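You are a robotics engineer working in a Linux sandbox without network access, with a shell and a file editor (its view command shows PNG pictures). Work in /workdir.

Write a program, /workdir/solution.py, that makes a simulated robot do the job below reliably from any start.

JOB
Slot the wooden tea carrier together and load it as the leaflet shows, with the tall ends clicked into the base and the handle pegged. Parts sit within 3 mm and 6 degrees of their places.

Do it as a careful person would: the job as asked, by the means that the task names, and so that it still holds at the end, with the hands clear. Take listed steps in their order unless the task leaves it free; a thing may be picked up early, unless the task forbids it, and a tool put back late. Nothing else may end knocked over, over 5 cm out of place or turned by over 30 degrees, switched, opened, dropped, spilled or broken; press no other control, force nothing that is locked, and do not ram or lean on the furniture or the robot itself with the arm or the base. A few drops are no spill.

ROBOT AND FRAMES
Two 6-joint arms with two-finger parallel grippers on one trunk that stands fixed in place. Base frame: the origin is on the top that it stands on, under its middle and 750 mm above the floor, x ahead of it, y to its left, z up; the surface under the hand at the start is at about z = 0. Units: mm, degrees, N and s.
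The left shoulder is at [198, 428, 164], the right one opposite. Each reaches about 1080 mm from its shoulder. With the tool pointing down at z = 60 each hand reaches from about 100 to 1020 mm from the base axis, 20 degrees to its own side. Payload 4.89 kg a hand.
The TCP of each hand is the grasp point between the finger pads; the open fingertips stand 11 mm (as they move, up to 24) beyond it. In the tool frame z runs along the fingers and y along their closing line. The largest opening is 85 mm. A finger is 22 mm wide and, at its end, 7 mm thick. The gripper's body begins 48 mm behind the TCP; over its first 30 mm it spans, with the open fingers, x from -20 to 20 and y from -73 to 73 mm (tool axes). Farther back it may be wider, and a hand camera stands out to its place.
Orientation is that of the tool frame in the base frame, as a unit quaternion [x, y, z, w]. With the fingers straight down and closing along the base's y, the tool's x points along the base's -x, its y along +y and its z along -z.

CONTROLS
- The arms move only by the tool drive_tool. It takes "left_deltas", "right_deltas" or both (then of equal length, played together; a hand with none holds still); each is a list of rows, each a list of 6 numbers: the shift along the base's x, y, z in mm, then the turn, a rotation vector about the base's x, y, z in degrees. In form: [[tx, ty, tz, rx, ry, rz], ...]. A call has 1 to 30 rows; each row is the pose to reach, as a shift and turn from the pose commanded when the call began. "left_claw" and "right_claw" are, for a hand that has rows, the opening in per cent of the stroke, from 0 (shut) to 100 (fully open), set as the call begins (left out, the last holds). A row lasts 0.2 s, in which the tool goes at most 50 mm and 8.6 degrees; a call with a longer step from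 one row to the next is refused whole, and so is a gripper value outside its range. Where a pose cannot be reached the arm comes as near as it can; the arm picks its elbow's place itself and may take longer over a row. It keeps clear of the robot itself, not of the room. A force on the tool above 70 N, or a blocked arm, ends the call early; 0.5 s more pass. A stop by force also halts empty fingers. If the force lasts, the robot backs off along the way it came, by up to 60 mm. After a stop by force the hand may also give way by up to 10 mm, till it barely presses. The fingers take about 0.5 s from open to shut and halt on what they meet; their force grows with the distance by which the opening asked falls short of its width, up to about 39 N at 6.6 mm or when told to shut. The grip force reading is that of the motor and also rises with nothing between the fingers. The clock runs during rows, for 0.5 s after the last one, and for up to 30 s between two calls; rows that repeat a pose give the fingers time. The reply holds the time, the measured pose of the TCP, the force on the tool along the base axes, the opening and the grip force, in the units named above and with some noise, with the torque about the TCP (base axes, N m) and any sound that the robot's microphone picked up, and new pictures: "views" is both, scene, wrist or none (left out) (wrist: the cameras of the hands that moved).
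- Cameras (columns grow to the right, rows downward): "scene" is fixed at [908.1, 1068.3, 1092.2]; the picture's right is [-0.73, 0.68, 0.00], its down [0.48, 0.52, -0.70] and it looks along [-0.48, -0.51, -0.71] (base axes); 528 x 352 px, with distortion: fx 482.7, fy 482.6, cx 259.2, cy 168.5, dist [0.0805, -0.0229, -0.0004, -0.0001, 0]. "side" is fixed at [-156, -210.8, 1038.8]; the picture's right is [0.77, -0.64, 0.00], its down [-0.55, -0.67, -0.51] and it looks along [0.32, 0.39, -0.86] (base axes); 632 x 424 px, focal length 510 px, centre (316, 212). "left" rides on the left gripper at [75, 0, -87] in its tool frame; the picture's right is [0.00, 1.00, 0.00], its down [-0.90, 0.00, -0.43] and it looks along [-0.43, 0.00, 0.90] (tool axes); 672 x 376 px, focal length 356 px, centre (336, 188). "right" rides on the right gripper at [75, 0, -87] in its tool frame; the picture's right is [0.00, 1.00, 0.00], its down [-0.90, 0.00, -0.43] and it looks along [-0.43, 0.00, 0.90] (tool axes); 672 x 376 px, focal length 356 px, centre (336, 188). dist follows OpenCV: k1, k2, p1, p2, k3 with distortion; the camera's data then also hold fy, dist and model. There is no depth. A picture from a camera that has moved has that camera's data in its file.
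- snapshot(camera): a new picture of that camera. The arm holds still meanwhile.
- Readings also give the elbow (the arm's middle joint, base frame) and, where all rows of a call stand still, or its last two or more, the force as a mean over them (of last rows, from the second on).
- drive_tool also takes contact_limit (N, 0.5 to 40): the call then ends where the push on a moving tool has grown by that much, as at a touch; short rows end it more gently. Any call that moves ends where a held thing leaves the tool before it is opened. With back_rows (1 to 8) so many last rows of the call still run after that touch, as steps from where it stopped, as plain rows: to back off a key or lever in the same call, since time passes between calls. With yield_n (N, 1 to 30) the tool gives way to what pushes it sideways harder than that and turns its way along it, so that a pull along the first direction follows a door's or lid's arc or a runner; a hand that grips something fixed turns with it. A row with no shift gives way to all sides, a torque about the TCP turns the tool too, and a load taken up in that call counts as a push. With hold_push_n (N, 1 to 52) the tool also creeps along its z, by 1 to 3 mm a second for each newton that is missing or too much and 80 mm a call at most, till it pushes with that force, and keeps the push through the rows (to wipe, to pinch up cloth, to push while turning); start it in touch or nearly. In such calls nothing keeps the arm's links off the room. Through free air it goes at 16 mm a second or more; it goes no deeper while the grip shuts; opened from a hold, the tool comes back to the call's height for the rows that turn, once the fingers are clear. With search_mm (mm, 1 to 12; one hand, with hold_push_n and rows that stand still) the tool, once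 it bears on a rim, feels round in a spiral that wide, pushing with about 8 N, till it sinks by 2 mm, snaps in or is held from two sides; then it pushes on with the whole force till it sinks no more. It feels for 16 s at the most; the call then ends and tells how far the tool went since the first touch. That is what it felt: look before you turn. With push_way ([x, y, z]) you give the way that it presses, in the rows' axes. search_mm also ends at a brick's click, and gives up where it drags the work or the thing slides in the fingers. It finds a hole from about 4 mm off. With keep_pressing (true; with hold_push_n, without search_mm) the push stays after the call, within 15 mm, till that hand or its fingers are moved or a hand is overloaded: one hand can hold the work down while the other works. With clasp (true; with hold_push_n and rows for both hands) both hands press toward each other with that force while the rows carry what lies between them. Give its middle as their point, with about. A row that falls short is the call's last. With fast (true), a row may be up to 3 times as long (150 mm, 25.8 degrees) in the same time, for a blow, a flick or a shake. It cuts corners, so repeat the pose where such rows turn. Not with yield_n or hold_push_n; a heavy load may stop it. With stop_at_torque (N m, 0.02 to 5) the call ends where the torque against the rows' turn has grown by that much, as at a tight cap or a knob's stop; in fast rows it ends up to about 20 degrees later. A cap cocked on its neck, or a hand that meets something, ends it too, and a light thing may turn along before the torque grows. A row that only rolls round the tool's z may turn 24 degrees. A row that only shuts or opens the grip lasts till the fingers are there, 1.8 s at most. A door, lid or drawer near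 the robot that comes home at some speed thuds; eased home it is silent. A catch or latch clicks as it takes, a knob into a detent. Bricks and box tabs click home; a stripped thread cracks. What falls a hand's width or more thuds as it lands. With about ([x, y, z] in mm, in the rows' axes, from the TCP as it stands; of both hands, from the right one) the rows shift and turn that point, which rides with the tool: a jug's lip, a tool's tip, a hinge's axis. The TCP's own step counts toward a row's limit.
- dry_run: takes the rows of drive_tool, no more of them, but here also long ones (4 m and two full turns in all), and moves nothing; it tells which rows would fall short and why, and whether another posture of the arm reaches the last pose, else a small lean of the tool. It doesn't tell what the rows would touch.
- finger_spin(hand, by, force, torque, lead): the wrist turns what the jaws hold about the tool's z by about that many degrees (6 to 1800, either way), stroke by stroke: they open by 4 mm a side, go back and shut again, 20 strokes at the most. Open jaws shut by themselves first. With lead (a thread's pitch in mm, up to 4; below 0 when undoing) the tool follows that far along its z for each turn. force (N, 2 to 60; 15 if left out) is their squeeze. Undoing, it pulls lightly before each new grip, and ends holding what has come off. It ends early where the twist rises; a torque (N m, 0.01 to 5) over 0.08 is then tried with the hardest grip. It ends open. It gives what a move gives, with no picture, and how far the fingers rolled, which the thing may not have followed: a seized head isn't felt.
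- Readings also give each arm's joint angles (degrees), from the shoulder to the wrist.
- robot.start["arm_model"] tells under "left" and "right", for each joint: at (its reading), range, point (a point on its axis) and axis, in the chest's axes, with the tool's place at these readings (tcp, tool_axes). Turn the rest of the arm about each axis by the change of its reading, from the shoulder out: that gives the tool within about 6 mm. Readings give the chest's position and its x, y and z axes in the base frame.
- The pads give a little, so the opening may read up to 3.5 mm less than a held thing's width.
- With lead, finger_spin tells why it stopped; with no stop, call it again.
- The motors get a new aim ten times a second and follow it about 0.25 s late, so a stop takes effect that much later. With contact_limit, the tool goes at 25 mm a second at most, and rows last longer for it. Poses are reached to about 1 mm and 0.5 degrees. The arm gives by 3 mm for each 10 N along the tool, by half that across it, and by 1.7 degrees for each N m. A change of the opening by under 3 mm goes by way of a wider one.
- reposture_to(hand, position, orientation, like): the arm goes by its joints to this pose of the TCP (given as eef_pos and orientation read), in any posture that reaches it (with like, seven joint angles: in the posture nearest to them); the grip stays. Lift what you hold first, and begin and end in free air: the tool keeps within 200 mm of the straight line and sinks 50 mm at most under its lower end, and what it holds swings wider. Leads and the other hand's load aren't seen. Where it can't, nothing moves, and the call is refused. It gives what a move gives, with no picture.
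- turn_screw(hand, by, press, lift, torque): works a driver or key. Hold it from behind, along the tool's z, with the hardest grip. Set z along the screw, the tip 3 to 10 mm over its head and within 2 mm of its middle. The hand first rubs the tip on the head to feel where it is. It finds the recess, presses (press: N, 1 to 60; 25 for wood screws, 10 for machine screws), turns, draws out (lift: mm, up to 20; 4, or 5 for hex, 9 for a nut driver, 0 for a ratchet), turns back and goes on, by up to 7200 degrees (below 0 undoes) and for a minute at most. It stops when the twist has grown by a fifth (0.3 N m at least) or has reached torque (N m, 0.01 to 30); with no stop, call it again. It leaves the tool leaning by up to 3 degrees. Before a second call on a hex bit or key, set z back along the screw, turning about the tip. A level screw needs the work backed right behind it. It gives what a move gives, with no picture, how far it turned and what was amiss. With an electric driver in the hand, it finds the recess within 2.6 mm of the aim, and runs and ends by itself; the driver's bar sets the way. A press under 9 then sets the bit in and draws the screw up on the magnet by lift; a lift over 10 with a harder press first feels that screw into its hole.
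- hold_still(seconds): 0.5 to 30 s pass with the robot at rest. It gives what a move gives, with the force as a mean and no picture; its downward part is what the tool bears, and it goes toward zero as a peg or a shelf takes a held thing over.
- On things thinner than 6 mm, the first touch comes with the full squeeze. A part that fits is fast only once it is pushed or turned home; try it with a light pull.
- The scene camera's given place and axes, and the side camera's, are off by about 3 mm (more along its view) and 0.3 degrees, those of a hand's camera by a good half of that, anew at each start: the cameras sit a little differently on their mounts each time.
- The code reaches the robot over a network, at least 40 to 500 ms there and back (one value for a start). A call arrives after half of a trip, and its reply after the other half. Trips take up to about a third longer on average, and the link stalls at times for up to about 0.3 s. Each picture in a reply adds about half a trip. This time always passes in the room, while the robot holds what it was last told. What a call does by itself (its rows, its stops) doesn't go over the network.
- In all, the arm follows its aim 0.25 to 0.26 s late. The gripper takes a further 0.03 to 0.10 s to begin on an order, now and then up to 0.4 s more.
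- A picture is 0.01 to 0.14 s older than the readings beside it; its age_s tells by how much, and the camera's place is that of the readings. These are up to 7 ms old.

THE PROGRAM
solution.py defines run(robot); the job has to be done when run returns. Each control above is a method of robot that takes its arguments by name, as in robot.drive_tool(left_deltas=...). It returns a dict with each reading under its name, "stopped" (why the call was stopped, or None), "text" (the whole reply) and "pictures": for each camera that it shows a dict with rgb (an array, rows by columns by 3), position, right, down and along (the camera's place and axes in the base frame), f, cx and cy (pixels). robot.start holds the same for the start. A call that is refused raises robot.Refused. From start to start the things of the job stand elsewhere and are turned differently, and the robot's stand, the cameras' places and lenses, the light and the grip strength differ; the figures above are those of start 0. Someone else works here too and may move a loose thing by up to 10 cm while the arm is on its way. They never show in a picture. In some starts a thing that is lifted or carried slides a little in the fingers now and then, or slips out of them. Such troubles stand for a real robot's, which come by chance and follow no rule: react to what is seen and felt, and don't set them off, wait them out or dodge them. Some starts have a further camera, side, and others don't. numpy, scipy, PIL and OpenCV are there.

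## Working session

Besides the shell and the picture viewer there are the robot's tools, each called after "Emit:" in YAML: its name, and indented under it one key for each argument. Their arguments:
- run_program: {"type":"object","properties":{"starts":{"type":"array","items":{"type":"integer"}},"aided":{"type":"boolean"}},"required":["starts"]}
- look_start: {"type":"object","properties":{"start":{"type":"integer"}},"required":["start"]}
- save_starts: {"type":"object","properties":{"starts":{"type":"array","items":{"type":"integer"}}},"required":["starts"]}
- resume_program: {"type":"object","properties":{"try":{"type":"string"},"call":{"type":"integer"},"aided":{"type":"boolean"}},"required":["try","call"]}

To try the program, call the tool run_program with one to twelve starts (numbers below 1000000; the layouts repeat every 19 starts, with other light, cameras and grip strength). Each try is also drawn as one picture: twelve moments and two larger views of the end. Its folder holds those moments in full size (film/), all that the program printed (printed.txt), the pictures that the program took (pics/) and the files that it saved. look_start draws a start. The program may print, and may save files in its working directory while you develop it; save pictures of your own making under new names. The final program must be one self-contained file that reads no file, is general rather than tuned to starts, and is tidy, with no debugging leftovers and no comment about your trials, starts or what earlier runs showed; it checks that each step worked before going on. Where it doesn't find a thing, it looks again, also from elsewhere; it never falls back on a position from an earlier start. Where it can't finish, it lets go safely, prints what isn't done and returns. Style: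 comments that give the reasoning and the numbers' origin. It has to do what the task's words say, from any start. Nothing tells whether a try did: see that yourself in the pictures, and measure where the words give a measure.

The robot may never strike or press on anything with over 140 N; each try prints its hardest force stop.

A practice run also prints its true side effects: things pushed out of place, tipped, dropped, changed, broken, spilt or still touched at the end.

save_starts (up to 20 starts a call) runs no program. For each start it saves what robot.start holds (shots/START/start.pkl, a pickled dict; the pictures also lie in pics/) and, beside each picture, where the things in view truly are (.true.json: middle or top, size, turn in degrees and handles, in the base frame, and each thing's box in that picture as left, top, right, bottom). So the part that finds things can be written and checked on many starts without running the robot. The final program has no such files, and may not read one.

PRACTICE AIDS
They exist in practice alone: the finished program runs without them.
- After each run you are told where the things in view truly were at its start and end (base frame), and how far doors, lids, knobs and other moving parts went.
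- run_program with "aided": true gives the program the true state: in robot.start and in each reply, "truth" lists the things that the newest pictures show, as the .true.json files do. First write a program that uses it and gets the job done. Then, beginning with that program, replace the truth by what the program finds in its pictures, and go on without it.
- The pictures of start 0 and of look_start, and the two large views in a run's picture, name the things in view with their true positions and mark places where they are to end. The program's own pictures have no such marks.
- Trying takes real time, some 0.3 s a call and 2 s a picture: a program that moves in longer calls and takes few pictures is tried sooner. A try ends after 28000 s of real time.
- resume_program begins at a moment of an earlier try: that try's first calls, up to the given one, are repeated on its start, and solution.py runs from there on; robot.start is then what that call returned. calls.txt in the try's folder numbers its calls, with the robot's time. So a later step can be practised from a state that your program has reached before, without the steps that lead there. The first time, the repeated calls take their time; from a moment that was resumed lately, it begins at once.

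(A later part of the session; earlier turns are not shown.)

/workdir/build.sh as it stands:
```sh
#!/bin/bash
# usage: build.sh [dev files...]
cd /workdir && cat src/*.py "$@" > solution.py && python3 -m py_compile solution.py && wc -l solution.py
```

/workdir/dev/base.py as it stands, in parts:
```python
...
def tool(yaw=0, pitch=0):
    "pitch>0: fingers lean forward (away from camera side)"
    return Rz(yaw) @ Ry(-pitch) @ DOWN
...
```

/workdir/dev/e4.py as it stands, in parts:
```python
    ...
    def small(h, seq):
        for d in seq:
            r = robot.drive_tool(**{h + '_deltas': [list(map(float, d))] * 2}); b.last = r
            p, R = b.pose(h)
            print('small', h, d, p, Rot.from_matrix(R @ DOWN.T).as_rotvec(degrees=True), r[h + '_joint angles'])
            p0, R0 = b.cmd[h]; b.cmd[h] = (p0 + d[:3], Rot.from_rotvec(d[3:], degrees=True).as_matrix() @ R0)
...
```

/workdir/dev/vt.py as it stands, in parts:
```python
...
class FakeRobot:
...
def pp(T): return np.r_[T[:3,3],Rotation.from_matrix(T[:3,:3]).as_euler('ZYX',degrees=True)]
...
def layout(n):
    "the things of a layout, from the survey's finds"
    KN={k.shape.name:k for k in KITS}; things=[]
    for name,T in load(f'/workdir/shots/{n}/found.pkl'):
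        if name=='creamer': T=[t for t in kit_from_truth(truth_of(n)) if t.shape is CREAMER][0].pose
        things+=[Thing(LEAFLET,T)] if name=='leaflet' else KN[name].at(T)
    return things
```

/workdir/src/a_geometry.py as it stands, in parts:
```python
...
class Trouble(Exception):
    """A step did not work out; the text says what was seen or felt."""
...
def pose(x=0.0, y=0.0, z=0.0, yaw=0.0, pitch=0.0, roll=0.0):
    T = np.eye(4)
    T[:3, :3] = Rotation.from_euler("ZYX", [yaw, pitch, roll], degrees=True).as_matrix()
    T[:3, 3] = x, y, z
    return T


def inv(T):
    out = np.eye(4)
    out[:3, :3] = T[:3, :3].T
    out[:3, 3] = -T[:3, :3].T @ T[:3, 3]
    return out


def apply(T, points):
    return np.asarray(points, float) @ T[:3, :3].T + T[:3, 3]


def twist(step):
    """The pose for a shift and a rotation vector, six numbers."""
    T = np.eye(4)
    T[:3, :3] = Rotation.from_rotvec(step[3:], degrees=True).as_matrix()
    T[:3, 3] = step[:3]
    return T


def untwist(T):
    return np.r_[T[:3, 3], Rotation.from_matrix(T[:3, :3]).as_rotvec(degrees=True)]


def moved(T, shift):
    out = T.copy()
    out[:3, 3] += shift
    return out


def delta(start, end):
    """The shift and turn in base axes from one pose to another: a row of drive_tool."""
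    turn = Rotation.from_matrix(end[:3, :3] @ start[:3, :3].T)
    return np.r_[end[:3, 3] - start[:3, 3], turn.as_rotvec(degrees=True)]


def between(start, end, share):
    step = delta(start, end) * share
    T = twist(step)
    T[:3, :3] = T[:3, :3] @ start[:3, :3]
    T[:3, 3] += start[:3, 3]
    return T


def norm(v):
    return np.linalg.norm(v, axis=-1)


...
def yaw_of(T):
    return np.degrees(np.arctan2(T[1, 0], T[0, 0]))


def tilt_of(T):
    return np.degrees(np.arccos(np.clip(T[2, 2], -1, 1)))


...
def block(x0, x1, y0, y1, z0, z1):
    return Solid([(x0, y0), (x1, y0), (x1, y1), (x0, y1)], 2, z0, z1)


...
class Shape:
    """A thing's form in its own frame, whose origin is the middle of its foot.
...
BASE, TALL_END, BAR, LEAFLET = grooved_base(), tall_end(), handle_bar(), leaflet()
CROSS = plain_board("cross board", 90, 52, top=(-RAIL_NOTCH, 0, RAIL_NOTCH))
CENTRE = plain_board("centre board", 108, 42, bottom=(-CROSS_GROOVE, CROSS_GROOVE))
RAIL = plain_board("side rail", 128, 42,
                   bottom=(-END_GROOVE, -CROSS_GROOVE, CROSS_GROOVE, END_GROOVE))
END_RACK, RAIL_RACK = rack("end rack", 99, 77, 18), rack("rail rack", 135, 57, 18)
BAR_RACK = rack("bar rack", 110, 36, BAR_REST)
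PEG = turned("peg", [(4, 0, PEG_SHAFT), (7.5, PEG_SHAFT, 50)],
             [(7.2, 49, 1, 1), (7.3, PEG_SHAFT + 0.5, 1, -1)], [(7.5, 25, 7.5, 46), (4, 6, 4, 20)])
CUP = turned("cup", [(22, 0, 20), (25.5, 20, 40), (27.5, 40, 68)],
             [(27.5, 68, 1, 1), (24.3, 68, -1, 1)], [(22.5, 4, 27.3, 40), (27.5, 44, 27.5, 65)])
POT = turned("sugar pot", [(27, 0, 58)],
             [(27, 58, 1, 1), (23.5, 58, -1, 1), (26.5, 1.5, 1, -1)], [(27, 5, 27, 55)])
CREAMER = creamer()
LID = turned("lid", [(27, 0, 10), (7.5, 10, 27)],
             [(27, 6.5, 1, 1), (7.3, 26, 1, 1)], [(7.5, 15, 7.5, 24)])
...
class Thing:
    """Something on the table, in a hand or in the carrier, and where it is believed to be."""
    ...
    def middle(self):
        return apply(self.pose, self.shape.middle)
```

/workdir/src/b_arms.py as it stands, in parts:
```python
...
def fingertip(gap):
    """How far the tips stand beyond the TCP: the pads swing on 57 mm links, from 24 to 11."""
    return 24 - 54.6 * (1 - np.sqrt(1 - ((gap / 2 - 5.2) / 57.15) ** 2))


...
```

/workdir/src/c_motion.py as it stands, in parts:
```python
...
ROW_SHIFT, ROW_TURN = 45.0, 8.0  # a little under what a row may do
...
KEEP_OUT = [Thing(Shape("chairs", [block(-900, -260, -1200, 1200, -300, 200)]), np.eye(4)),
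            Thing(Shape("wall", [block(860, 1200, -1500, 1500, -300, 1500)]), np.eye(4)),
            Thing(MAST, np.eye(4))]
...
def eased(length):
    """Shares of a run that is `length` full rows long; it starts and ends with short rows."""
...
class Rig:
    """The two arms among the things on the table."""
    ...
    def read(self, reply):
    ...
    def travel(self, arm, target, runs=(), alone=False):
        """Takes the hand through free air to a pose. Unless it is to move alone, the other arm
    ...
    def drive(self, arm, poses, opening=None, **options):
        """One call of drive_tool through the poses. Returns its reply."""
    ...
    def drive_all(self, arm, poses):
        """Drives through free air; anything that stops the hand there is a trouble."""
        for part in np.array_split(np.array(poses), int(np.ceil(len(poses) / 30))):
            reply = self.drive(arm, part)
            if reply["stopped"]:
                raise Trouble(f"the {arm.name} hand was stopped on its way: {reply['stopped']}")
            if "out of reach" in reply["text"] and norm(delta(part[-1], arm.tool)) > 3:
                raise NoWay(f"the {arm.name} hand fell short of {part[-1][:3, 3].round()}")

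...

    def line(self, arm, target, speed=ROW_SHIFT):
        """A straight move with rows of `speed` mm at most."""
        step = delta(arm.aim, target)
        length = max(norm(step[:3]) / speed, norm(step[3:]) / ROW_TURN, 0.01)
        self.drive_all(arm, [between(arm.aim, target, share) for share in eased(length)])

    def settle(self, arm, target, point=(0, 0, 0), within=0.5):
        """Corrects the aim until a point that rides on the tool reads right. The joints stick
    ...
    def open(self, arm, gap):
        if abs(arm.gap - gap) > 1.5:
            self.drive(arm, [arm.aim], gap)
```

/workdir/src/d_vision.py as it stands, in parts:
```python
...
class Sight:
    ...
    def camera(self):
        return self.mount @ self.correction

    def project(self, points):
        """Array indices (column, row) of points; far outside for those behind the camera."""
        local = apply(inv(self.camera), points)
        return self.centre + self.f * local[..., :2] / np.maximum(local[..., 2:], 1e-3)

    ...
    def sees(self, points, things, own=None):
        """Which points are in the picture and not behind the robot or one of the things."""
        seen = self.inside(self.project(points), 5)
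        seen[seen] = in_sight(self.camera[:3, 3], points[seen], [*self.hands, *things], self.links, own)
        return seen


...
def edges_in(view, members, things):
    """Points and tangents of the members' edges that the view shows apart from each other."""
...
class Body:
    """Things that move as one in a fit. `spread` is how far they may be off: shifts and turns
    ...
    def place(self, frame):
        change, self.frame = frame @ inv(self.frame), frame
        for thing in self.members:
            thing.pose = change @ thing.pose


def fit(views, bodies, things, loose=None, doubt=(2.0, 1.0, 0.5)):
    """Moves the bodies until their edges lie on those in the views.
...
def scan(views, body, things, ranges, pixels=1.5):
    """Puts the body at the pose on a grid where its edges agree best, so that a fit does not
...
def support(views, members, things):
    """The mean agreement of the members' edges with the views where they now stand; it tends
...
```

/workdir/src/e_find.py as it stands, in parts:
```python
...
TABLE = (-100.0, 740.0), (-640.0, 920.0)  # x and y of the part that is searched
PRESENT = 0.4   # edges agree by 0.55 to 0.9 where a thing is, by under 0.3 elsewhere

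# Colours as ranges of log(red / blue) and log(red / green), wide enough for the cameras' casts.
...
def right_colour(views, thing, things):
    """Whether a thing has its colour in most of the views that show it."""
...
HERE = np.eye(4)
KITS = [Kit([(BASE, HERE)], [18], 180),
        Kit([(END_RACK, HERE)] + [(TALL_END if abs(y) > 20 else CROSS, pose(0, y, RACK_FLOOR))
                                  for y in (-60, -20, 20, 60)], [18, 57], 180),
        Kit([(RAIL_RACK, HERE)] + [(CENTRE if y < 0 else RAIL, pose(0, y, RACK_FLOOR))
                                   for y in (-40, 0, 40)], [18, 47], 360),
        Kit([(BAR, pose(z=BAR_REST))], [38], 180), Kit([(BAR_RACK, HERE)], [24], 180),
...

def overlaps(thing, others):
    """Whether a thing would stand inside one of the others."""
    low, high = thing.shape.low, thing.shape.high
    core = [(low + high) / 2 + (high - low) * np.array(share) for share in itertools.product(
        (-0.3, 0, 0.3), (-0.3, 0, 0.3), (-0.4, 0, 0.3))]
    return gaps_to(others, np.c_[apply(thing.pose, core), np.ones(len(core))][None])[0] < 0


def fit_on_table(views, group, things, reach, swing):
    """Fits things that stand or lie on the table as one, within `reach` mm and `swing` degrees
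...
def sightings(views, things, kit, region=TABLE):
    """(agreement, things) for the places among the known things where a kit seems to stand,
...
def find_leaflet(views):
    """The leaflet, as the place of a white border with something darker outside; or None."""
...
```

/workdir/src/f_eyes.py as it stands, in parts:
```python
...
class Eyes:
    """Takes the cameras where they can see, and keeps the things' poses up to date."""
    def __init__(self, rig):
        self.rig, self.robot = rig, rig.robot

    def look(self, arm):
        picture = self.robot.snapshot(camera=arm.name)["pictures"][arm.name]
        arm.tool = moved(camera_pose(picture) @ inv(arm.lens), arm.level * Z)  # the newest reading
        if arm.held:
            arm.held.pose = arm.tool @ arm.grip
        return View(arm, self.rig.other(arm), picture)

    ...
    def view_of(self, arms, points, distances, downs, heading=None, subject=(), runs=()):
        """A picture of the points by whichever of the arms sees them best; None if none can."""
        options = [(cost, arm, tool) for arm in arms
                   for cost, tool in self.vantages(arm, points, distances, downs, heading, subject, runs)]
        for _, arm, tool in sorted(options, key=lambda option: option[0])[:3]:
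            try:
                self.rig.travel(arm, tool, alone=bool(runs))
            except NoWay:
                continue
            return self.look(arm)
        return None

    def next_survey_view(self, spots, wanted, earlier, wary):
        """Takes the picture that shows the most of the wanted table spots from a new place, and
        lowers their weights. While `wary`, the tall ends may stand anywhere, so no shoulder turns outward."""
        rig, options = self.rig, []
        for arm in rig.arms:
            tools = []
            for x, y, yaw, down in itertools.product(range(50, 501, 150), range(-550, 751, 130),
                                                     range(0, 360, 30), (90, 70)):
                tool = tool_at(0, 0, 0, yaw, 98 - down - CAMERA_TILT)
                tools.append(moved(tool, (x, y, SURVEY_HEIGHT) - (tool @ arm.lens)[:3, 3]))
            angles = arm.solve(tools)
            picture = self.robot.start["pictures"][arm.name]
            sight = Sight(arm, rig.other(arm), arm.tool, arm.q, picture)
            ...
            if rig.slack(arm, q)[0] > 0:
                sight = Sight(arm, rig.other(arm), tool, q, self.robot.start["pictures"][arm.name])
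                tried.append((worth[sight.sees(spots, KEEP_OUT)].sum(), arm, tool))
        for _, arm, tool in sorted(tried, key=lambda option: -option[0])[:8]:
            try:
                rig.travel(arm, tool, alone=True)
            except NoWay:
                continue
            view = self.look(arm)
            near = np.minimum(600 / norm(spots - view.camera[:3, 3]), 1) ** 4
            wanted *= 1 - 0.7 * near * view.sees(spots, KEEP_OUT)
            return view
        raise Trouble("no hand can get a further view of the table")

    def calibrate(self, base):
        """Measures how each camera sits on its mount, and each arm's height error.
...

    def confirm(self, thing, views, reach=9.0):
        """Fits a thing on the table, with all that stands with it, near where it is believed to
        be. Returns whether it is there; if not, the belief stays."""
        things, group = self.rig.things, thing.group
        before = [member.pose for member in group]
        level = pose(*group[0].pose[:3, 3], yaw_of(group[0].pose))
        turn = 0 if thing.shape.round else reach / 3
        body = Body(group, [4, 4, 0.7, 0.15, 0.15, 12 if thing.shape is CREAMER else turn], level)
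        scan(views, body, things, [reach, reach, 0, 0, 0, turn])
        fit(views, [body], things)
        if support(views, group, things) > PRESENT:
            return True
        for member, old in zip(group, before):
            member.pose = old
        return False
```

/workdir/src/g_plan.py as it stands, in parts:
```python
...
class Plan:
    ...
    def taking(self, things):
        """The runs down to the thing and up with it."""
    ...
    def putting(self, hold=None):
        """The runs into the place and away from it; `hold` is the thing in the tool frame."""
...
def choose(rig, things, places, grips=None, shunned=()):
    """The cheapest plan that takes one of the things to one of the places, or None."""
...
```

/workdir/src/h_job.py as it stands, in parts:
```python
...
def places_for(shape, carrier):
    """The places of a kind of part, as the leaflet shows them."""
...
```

```bash
cd /workdir; wc -l src/*.py; ls shots/*/found.pkl | wc -l; python3 - <<'EOF'
import warnings; warnings.simplefilter('ignore')
exec(open('/workdir/dev/vt.py').read())
for n in (1,8,10,11,13,15,17):
    print(n,[(t.name[:5],*pp(t.pose)[[0,1,3]].round().astype(int).tolist()) for t in layout(n) if t.shape not in (TALL_END,CROSS,RAIL,CENTRE,BAR_RACK)])
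rig=Rig(FakeRobot(0)); print([a.hub for a in rig.arms], rig.arms[0].offsets, rig.arms[0].upper, rig.arms[0].fore, rig.arms[0].wrist, rig.arms[0].tool_length, rig.arms[0].limits)
print([Rig(FakeRobot(n)).arms[0].hub for n in range(19)])
EOF
```

```text
  386 src/a_geometry.py
  199 src/b_arms.py
  281 src/c_motion.py
  262 src/d_vision.py
  200 src/e_find.py
  147 src/f_eyes.py
  151 src/g_plan.py
   47 src/h_job.py
 1673 total
19
1 [('leafl', 516, -103, 1), ('base', 303, -86, 90), ('end r', 304, 154, 175), ('rail ', 415, -385, -94), ('handl', 406, 321, 2), ('cup', 552, -403, 0), ('cup', 226, -331, 0), ('cup', 453, -112, 0), ('cup', 121, -261, 0), ('sugar', 182, -529, 0), ('lid', 19, 126, 0), ('cream', 135, -84, -152), ('peg', 485, 100, 0), ('peg', 97, 283, 0)]
8 [('leafl', 509, 197, 0), ('base', 181, 213, 178), ('end r', 345, 452, 0), ('rail ', 417, -152, -88), ('handl', 392, 654, -1), ('cup', 370, 89, 0), ('cup', 565, -86, 0), ('cup', 167, -68, 0), ('cup', 296, -145, 0), ('sugar', 204, -237, 0), ('lid', 379, 310, 0), ('cream', 114, 35, 100), ('peg', 495, 587, -86), ('peg', 219, 369, 0)]
10 [('leafl', 518, 199, 0), ('base', 296, 198, 90), ('end r', 326, 443, 8), ('rail ', 422, -91, -83), ('handl', 336, 620, 0), ('cup', 287, -66, 0), ('cup', 105, -74, 0), ('cup', 83, 85, 0), ('cup', 80, 188, 0), ('sugar', 442, 184, 0), ('lid', 65, 304, 0), ('cream', 142, -210, 13), ('peg', 294, 685, 0), ('peg', 244, 711, 0)]
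11 [('leafl', 472, 150, 2), ('base', 179, 144, 98), ('end r', 313, 391, 177), ('rail ', 386, -161, -96), ('handl', 328, 566, 1), ('cup', 369, 69, 0), ('cup', 153, -152, 0), ('cup', -13, -108, 0), ('cup', 242, -64, 0), ('sugar', 204, -292, 0), ('lid', -67, 224, 0), ('cream', 117, -276, 66), ('peg', 105, 524, 0), ('peg', 272, 620, 0)]
13 [('leafl', 468, 51, 0), ('base', 263, 51, 11), ('end r', 331, 284, 177), ('rail ', 378, -228, -95), ('handl', 267, 501, 161), ('cup', -63, -262, 0), ('cup', 55, -85, 0), ('cup', 77, -170, 0), ('cup', 256, -276, 0), ('sugar', 132, -262, 0), ('lid', -49, 181, 0), ('cream', 236, -395, 5), ('peg', 38, 69, 0), ('peg', -6, 285, 0)]
15 [('leafl', 518, 200, 0), ('base', 294, 201, 90), ('end r', 385, 455, 172), ('rail ', 424, -104, -95), ('handl', 326, 620, 0), ('cup', 206, -295, 0), ('cup', 122, 216, 0), ('cup', 466, 263, 0), ('cup', 211, 13, 0), ('sugar', 219, -83, 0), ('lid', 295, 728, 0), ('cream', 87, 88, 13), ('peg', 460, 329, 0), ('peg', 101, 270, 0)]
17 [('leafl', 518, -1, 0), ('base', 341, 7, 22), ('end r', 275, 247, 2), ('rail ', 430, -285, -88), ('handl', 358, 413, -1), ('cup', 63, -182, 0), ('cup', 223, -395, 0), ('cup', 590, -273, 0), ('cup', 210, -230, 0), ('sugar', 161, -499, 0), ('lid', 331, 517, 0), ('cream', 273, -495, 39), ('peg', 135, 201, 0), ('peg', 128, 33, 0)]
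[array([ 60., 420., 164.]), array([  60., -420.,  164.])] [138.01   7.03 134.  ] 425.0239512854015 391.9984183641562 100.00634469170892 242.01953000000003 [[-166.  166.]
 [ -91.  108.]
 [  18.  160.]
 [ -62.  269.]
 [  25.  155.]
 [-171.  171.]]
[array([ 60., 420., 164.]), array([ 60., 420., 164.]), array([ 60., 420., 164.]), array([ 60., 420., 164.]), array([ 60., 420., 164.]), array([ 60., 420., 164.]), array([ 60., 420., 164.]), array([ 60., 420., 164.]), array([ 60., 420., 164.]), array([ 60., 420., 164.]), array([ 60., 420., 164.]), array([ 60., 420., 164.]), array([ 60., 420., 164.]), array([ 60., 420., 164.]), array([ 60., 420., 164.]), array([ 60., 420., 164.]), array([ 60., 420., 164.]), array([ 60., 420., 164.]), array([ 60., 420., 164.])]
```

```bash
cd /workdir; python3 - <<'EOF'
s=open('src/c_motion.py').read()
s=s.replace('''        for part in np.array_split(np.array(poses), int(np.ceil(len(poses) / 30))):
''','''        turn = sum(norm(delta(a, b)[3:]) for a, b in zip([arm.aim, *poses], poses))
        most = 30 if turn < 170 else 21  # a rotation vector stands for half a turn at most
        for part in np.array_split(np.array(poses), int(np.ceil(len(poses) / most))):
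''')
s=s.replace('''    def line(self, arm, target, speed=ROW_SHIFT):
        """A straight move with rows of `speed` mm at most."""
        step = delta(arm.aim, target)
        length = max(norm(step[:3]) / speed, norm(step[3:]) / ROW_TURN, 0.01)
        self.drive_all(arm, [between(arm.aim, target, share) for share in eased(length)])
''','''    def line(self, arm, *targets, speed=ROW_SHIFT):
        """Straight moves through free air, with rows of `speed` mm at most."""
        poses = []
        for start, end in zip([arm.aim, *targets], targets):
            step = delta(start, end)
            length = max(norm(step[:3]) / speed, norm(step[3:]) / ROW_TURN, 0.01)
            poses += [between(start, end, share) for share in eased(length)]
        self.drive_all(arm, poses)

    def feel(self, arm, target, limit, step=4.0):
        """A slow straight move that ends at a touch of `limit` N. Returns whether it did."""
        move = delta(arm.aim, target)
        count = int(np.clip(np.ceil(max(norm(move[:3]) / step, norm(move[3:]) / 1.5)), 1, 30))
        rows = [between(arm.aim, target, (i + 1) / count) for i in range(count)]
        return bool(self.drive(arm, rows, contact_limit=limit)["stopped"])
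''')
open('src/c_motion.py','w').write(s)

s=open('src/f_eyes.py').read()
s=s[:s.index("    def confirm(self")]
s=s.replace('''        self.rig, self.robot = rig, rig.robot
''','''        self.rig, self.robot = rig, rig.robot
        self.spots = np.array([(x, y, 30.0) for x in range(-90, 671, 40) for y in range(-590, 811, 40)])
''')
s=s.replace('''    def next_survey_view(self, spots, wanted, earlier, wary):
        """Takes the picture that shows the most of the wanted table spots from a new place, and
        lowers their weights. While `wary`, the tall ends may stand anywhere, so no shoulder turns outward."""
        rig, options = self.rig, []
''','''    def next_survey_view(self, earlier, region=TABLE):
        """Takes the picture that adds the most to the earlier ones of a region of the table."""
        rig, options = self.rig, []
        low, high = np.transpose(region)
        spots = self.spots[np.all((self.spots[:, :2] > low) & (self.spots[:, :2] < high), 1)]
        wanted = np.ones(len(spots))
        for view in earlier:
            near = np.minimum(600 / norm(spots - view.camera[:3, 3]), 1) ** 4
            wanted *= 1 - 0.7 * near * view.sees(spots, KEEP_OUT)
        # A shoulder that turns outward sweeps low over the table, where the tall ends may stand.
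        wary = not any(thing.shape is TALL_END for thing in rig.things)
''')
s=s.replace('''            view = self.look(arm)
            near = np.minimum(600 / norm(spots - view.camera[:3, 3]), 1) ** 4
            wanted *= 1 - 0.7 * near * view.sees(spots, KEEP_OUT)
            return view
''','''            return self.look(arm)
''')
s+='''    def survey(self):
        """Finds all that is on the table, large things first so that they mask the small."""
        rig = self.rig
        for arm in rig.arms:
            rig.line(arm, moved(arm.tool, (420 - arm.tool[2, 3]) * Z))
        rig.things = [Thing(Shape("unseen", [block(400, 800, -700, 900, 0, 280)]), HERE)]
        views, leaflet = [], None
        while len(views) < 7 or leaflet is None:
            if len(views) == 14:
                raise Trouble("the leaflet is nowhere to be seen")
            views.append(self.next_survey_view(views))
            leaflet = find_leaflet(views) if len(views) >= 7 else None
        rig.things = [leaflet]
        for kit in KITS[:2]:
            self.find(kit, views)
        self.calibrate(rig.things[1])
        for view in views:
            view.mount, view.correction = moved(view.mount, view.arm.level * Z), view.arm.eye
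        for kit in KITS[2:]:
            bar = [thing for thing in rig.things if thing.shape is BAR]
            self.find(kit, views, around(bar[0], 150) if kit.shape is BAR_RACK else TABLE)

    def find(self, kit, views, region=TABLE, tries=8):
        """Adds the things of a kit that are not yet known. Doubtful ones get a closer look, and
        while one is missing the region is viewed from further places."""
        rig, doubted = self.rig, []
        for _ in range(tries):
            for score, group in sightings(views, KEEP_OUT + rig.things, kit, region):
                if score < DOUBTFUL or overlaps(group[0], rig.things + doubted):
                    continue
                if score > SURE or self.closer_look(group):
                    rig.things += group
                    if sum(thing.shape is kit.shape for thing in rig.things) >= kit.number:
                        return group
                else:
                    doubted.append(group[0])
            views.append(self.next_survey_view(views, region))
        raise Trouble(f"a {kit.shape.name} is nowhere to be seen")

    def closer_look(self, group):
        things = self.rig.things
        self.rig.things = things + group
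        points = np.vstack([apply(thing.pose, thing.shape.samples[::5, :3]) for thing in group])
        distances = (300, 350, 420) if group[0].shape.round else (400, 460)
        view = self.view_of(self.rig.arms, points, distances, (70, 85, 55), subject=group)
        self.rig.things = things
        return view is not None and self.confirm(group, [view])

    def confirm(self, group, views, reach=9.0):
        """Fits things that stand on the table as one, near where they are believed to be.
        Returns whether they are there; if not, the belief stays."""
        things, before = self.rig.things, [thing.pose for thing in group]
        first = group[0]
        swing = 180 if first.shape is CREAMER else 12 if tilt_of(first.pose) > 45 else 0 if first.shape.round else 3
        if (fit_on_table(views, group, things, reach, swing) > PRESENT
                and right_colour(views, first, things)):
            return True
        for thing, old in zip(group, before):
            thing.pose = old
        return False
'''
open('src/f_eyes.py','w').write(s)
s=open('src/e_find.py').read()
s=s.replace('''PRESENT = 0.4   # edges agree by 0.55 to 0.9 where a thing is, by under 0.3 elsewhere
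''','''# Edges agree by 0.5 to 0.9 where a thing is, by 0.3 if it is far and dim, and by 0.45 at the
# most where another thing mimics it from afar.
DOUBTFUL, PRESENT, SURE = 0.25, 0.38, 0.55
''')
s=s.replace('''def overlaps(''','''def around(thing, reach):
    """The region of the table within reach of a thing."""
    return tuple((middle - reach, middle + reach) for middle in thing.middle[:2])


def overlaps(''')
open('src/e_find.py','w').write(s)
EOF
cat > dev/state.py <<'EOF'


import pickle, time, base64, zlib
SHAPES = {s.name: s for s in (BASE, TALL_END, CROSS, CENTRE, RAIL, BAR, LEAFLET, END_RACK, RAIL_RACK, BAR_RACK, PEG, CUP, POT, CREAMER, LID)}
def pp(T): return np.r_[T[:3,3],Rotation.from_matrix(T[:3,:3]).as_euler('ZYX',degrees=True)].round(2)
np.set_printoptions(precision=2, suppress=True, linewidth=170)
class Counting:
    "counts the calls, so that a state can be saved under the number of the call"
    def __init__(s, robot, n=0): s.r, s.n, s.start, s.Refused, s.log = robot, n, robot.start, robot.Refused, False
    def __getattr__(s, name):
        f = getattr(s.r, name)
        def call(**k):
            out = f(**k); s.n += 1; s.last = out
            if s.log and name != 'snapshot':
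                a = 'left' if 'left_deltas' in k else 'right'
                print(f'   #{s.n}', {q: v for q, v in k.items() if 'deltas' not in q}, a[0], np.array(out[a + '_eef_pos']), 'F', np.array(out[a + '_force']), 'M', np.array(out[a + '_wrist_torque']), 'gap', out[a + '_finger_gap'], out['stopped'] or '', out.get('sound', ''))
            return out
        return call
def save_state(rig, tag=''):
    T = rig.things
    d = dict(things=[(t.name, t.pose, [T.index(g) for g in t.group]) for t in T],
             arms=[dict(aim=a.aim, eye=a.eye, level=a.level, lens=a.lens, grip=a.grip, held=T.index(a.held) if a.held else None) for a in rig.arms],
             pictures={k: {q: v for q, v in p.items() if q != 'rgb'} for k, p in rig.robot.start['pictures'].items()})
    pickle.dump(d, open(f'state_{rig.robot.n}.pkl', 'wb')); print(f'[state {rig.robot.n} {tag}]')
def load_state(robot, blob):
    d = pickle.loads(zlib.decompress(base64.b64decode(blob)))
    pics = {k: dict(p, rgb=np.zeros((376, 672, 3), np.uint8)) for k, p in d['pictures'].items()}
    robot.start = dict(robot.start, pictures=pics)
    rig = Rig(robot)
    rig.things = [Thing(SHAPES[n], p) for n, p, g in d['things']]
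    groups = {}
    for t, (n, p, g) in zip(rig.things, d['things']): t.group = groups.setdefault(tuple(g), [rig.things[i] for i in g])
    for a, e in zip(rig.arms, d['arms']):
        a.aim, a.eye, a.level, a.lens, a.grip = e['aim'], e['eye'], e['level'], e['lens'], e['grip']
        a.held = None if e['held'] is None else rig.things[e['held']]
    rig.read(robot.start)
    return rig
def shot(view, members, things, name, s=2):
    im = cv2.resize(view.rgb[:, :, ::-1], None, fx=s, fy=s, interpolation=cv2.INTER_CUBIC)
    P, _, _ = edges_in(view, list(members), things)
    for p in (view.project(P) + .5) * s - .5: cv2.circle(im, tuple(np.round(p * 8).astype(int)), 6, (0, 255, 0), -1, cv2.LINE_AA, 3)
    cv2.imwrite(name + '.jpg', im[::-1, ::-1])
EOF
cat > blob.sh <<'EOF'
#!/bin/bash
# usage: blob.sh runs/NNN_startK CALL  -> dev/blob.py
python3 -c "
import base64,zlib,sys
print('\nBLOB=%r\nCALL=%s\n'%(base64.b64encode(zlib.compress(open('$1/state_$2.pkl','rb').read())).decode(),$2))" > /workdir/dev/blob.py
EOF
chmod +x blob.sh
cat > dev/s2.py <<'EOF'

def run(robot):
    robot = Counting(robot); rig = Rig(robot); eyes = Eyes(rig); t = time.time()
    cl = eyes.closer_look
    def closer(group):
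        r = cl(group); print('closer', group[0].name, group[0].middle.round(), r); return r
    eyes.closer_look = closer
    eyes.survey()
    for a in rig.arms: print(a.name, untwist(a.eye), round(a.level, 2))
    for t_ in rig.things: print(t_.name, t_.middle.round(1), round(yaw_of(t_.pose), 1))
    print(time.time() - t); save_state(rig)
EOF
./build.sh dev/state.py dev/s2.py
```

```text
1795 solution.py
```

Emit:
run_program:
  starts: [0]
  aided: true

```text
start 0: the program ran to its end; ended at 103 s after 41 calls; force stops 0; side effects: none; picture: runs/011_start0/film.png
truly, at the start (base frame, mm): grooved base middle [302.0, 192.0, 9.0], turned -91.0 degrees; cross board middle [357.0, 466.0, 31.0], turned -101.0 degrees; cross board middle [350.0, 427.0, 31.0], turned -101.0 degrees; centre board middle [400.0, -144.0, 26.0], turned -91.0 degrees; side rail middle [440.0, -145.0, 26.0], turned -91.0 degrees; side rail middle [480.0, -146.0, 26.0], turned -91.0 degrees; handle bar middle [335.0, 623.0, 31.0], turned 0.0 degrees; locking peg middle [192.0, 395.0, 25.0], turned 162.0 degrees; locking peg middle [148.0, 664.0, 25.0], turned -89.0 degrees; flowered tea cup middle [62.0, 114.0, 34.0], turned 114.0 degrees; flowered tea cup middle [150.0, -116.0, 34.0], turned 163.0 degrees; flowered tea cup middle [103.0, 213.0, 34.0], turned 177.0 degrees; flowered tea cup middle [290.0, -8.0, 34.0], turned 3.0 degrees; steel creamer middle [177.0, -272.0, 37.0], turned -113.0 degrees; blue sugar pot middle [311.0, -220.0, 29.0], turned 146.0 degrees; blue pot lid middle [70.0, 561.0, 14.0], turned -144.0 degrees
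truly, at the end (base frame, mm): grooved base middle [302.0, 192.0, 9.0], turned -91.0 degrees; cross board middle [357.0, 466.0, 31.0], turned -101.0 degrees; cross board middle [350.0, 427.0, 31.0], turned -101.0 degrees; centre board middle [400.0, -144.0, 26.0], turned -91.0 degrees; side rail middle [440.0, -145.0, 26.0], turned -91.0 degrees; side rail middle [480.0, -146.0, 26.0], turned -91.0 degrees; handle bar middle [335.0, 623.0, 31.0], turned 0.0 degrees; locking peg middle [192.0, 395.0, 25.0], turned 162.0 degrees; locking peg middle [148.0, 664.0, 25.0], turned -89.0 degrees; flowered tea cup middle [62.0, 114.0, 34.0], turned 114.0 degrees; flowered tea cup middle [150.0, -116.0, 34.0], turned 163.0 degrees; flowered tea cup middle [103.0, 213.0, 34.0], turned 177.0 degrees; flowered tea cup middle [290.0, -8.0, 34.0], turned 3.0 degrees; steel creamer middle [177.0, -272.0, 37.0], turned -113.0 degrees; blue sugar pot middle [311.0, -220.0, 29.0], turned 146.0 degrees; blue pot lid middle [70.0, 561.0, 14.0], turned -144.0 degrees
closer end rack [354. 447.   9.] True
closer peg [192. 395.  25.] True
closer peg [148. 665.  25.] True
left [-0.15  0.08  0.28  0.05  0.06  0.04] -0.29
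right [-1.21  1.81 -1.9  -0.16  0.1  -0.22] 1.92
leaflet [597.8 299.6 131. ] 2.4
base [302.1 192.    9. ] 89.4
end rack [353.6 447.1   9. ] 169.3
tall end [364.7 506.   72. ] 169.3
cross board [357.3 466.7  31. ] 169.3
cross board [349.9 427.4  31. ] 169.3
tall end [342.5 388.1  72. ] 169.3
rail rack [ 439.6 -143.6    9. ] -91.1
centre board [ 399.6 -142.8   26. ] -91.1
side rail [ 439.6 -143.6   26. ] -91.1
side rail [ 479.6 -144.4   26. ] -91.1
handle bar [335.  624.6  31. ] 0.3
bar rack [335.3 606.4  12. ] 0.3
cup [ 62.  113.8  34. ] 0.0
cup [289.7  -7.6  34. ] -0.0
cup [102.6 213.   34. ] 0.0
cup [ 150.5 -115.6   34. ] -0.0
sugar pot [ 310.5 -219.7   29. ] 0.0
lid [ 68.5 561.4  13.5] 0.0
creamer [ 176.8 -271.6   37. ] 156.3
peg [192.3 394.8  25. ] -0.0
peg [148.3 664.5  25. ] -0.0
86.2510552406311
[state 41 ]
```

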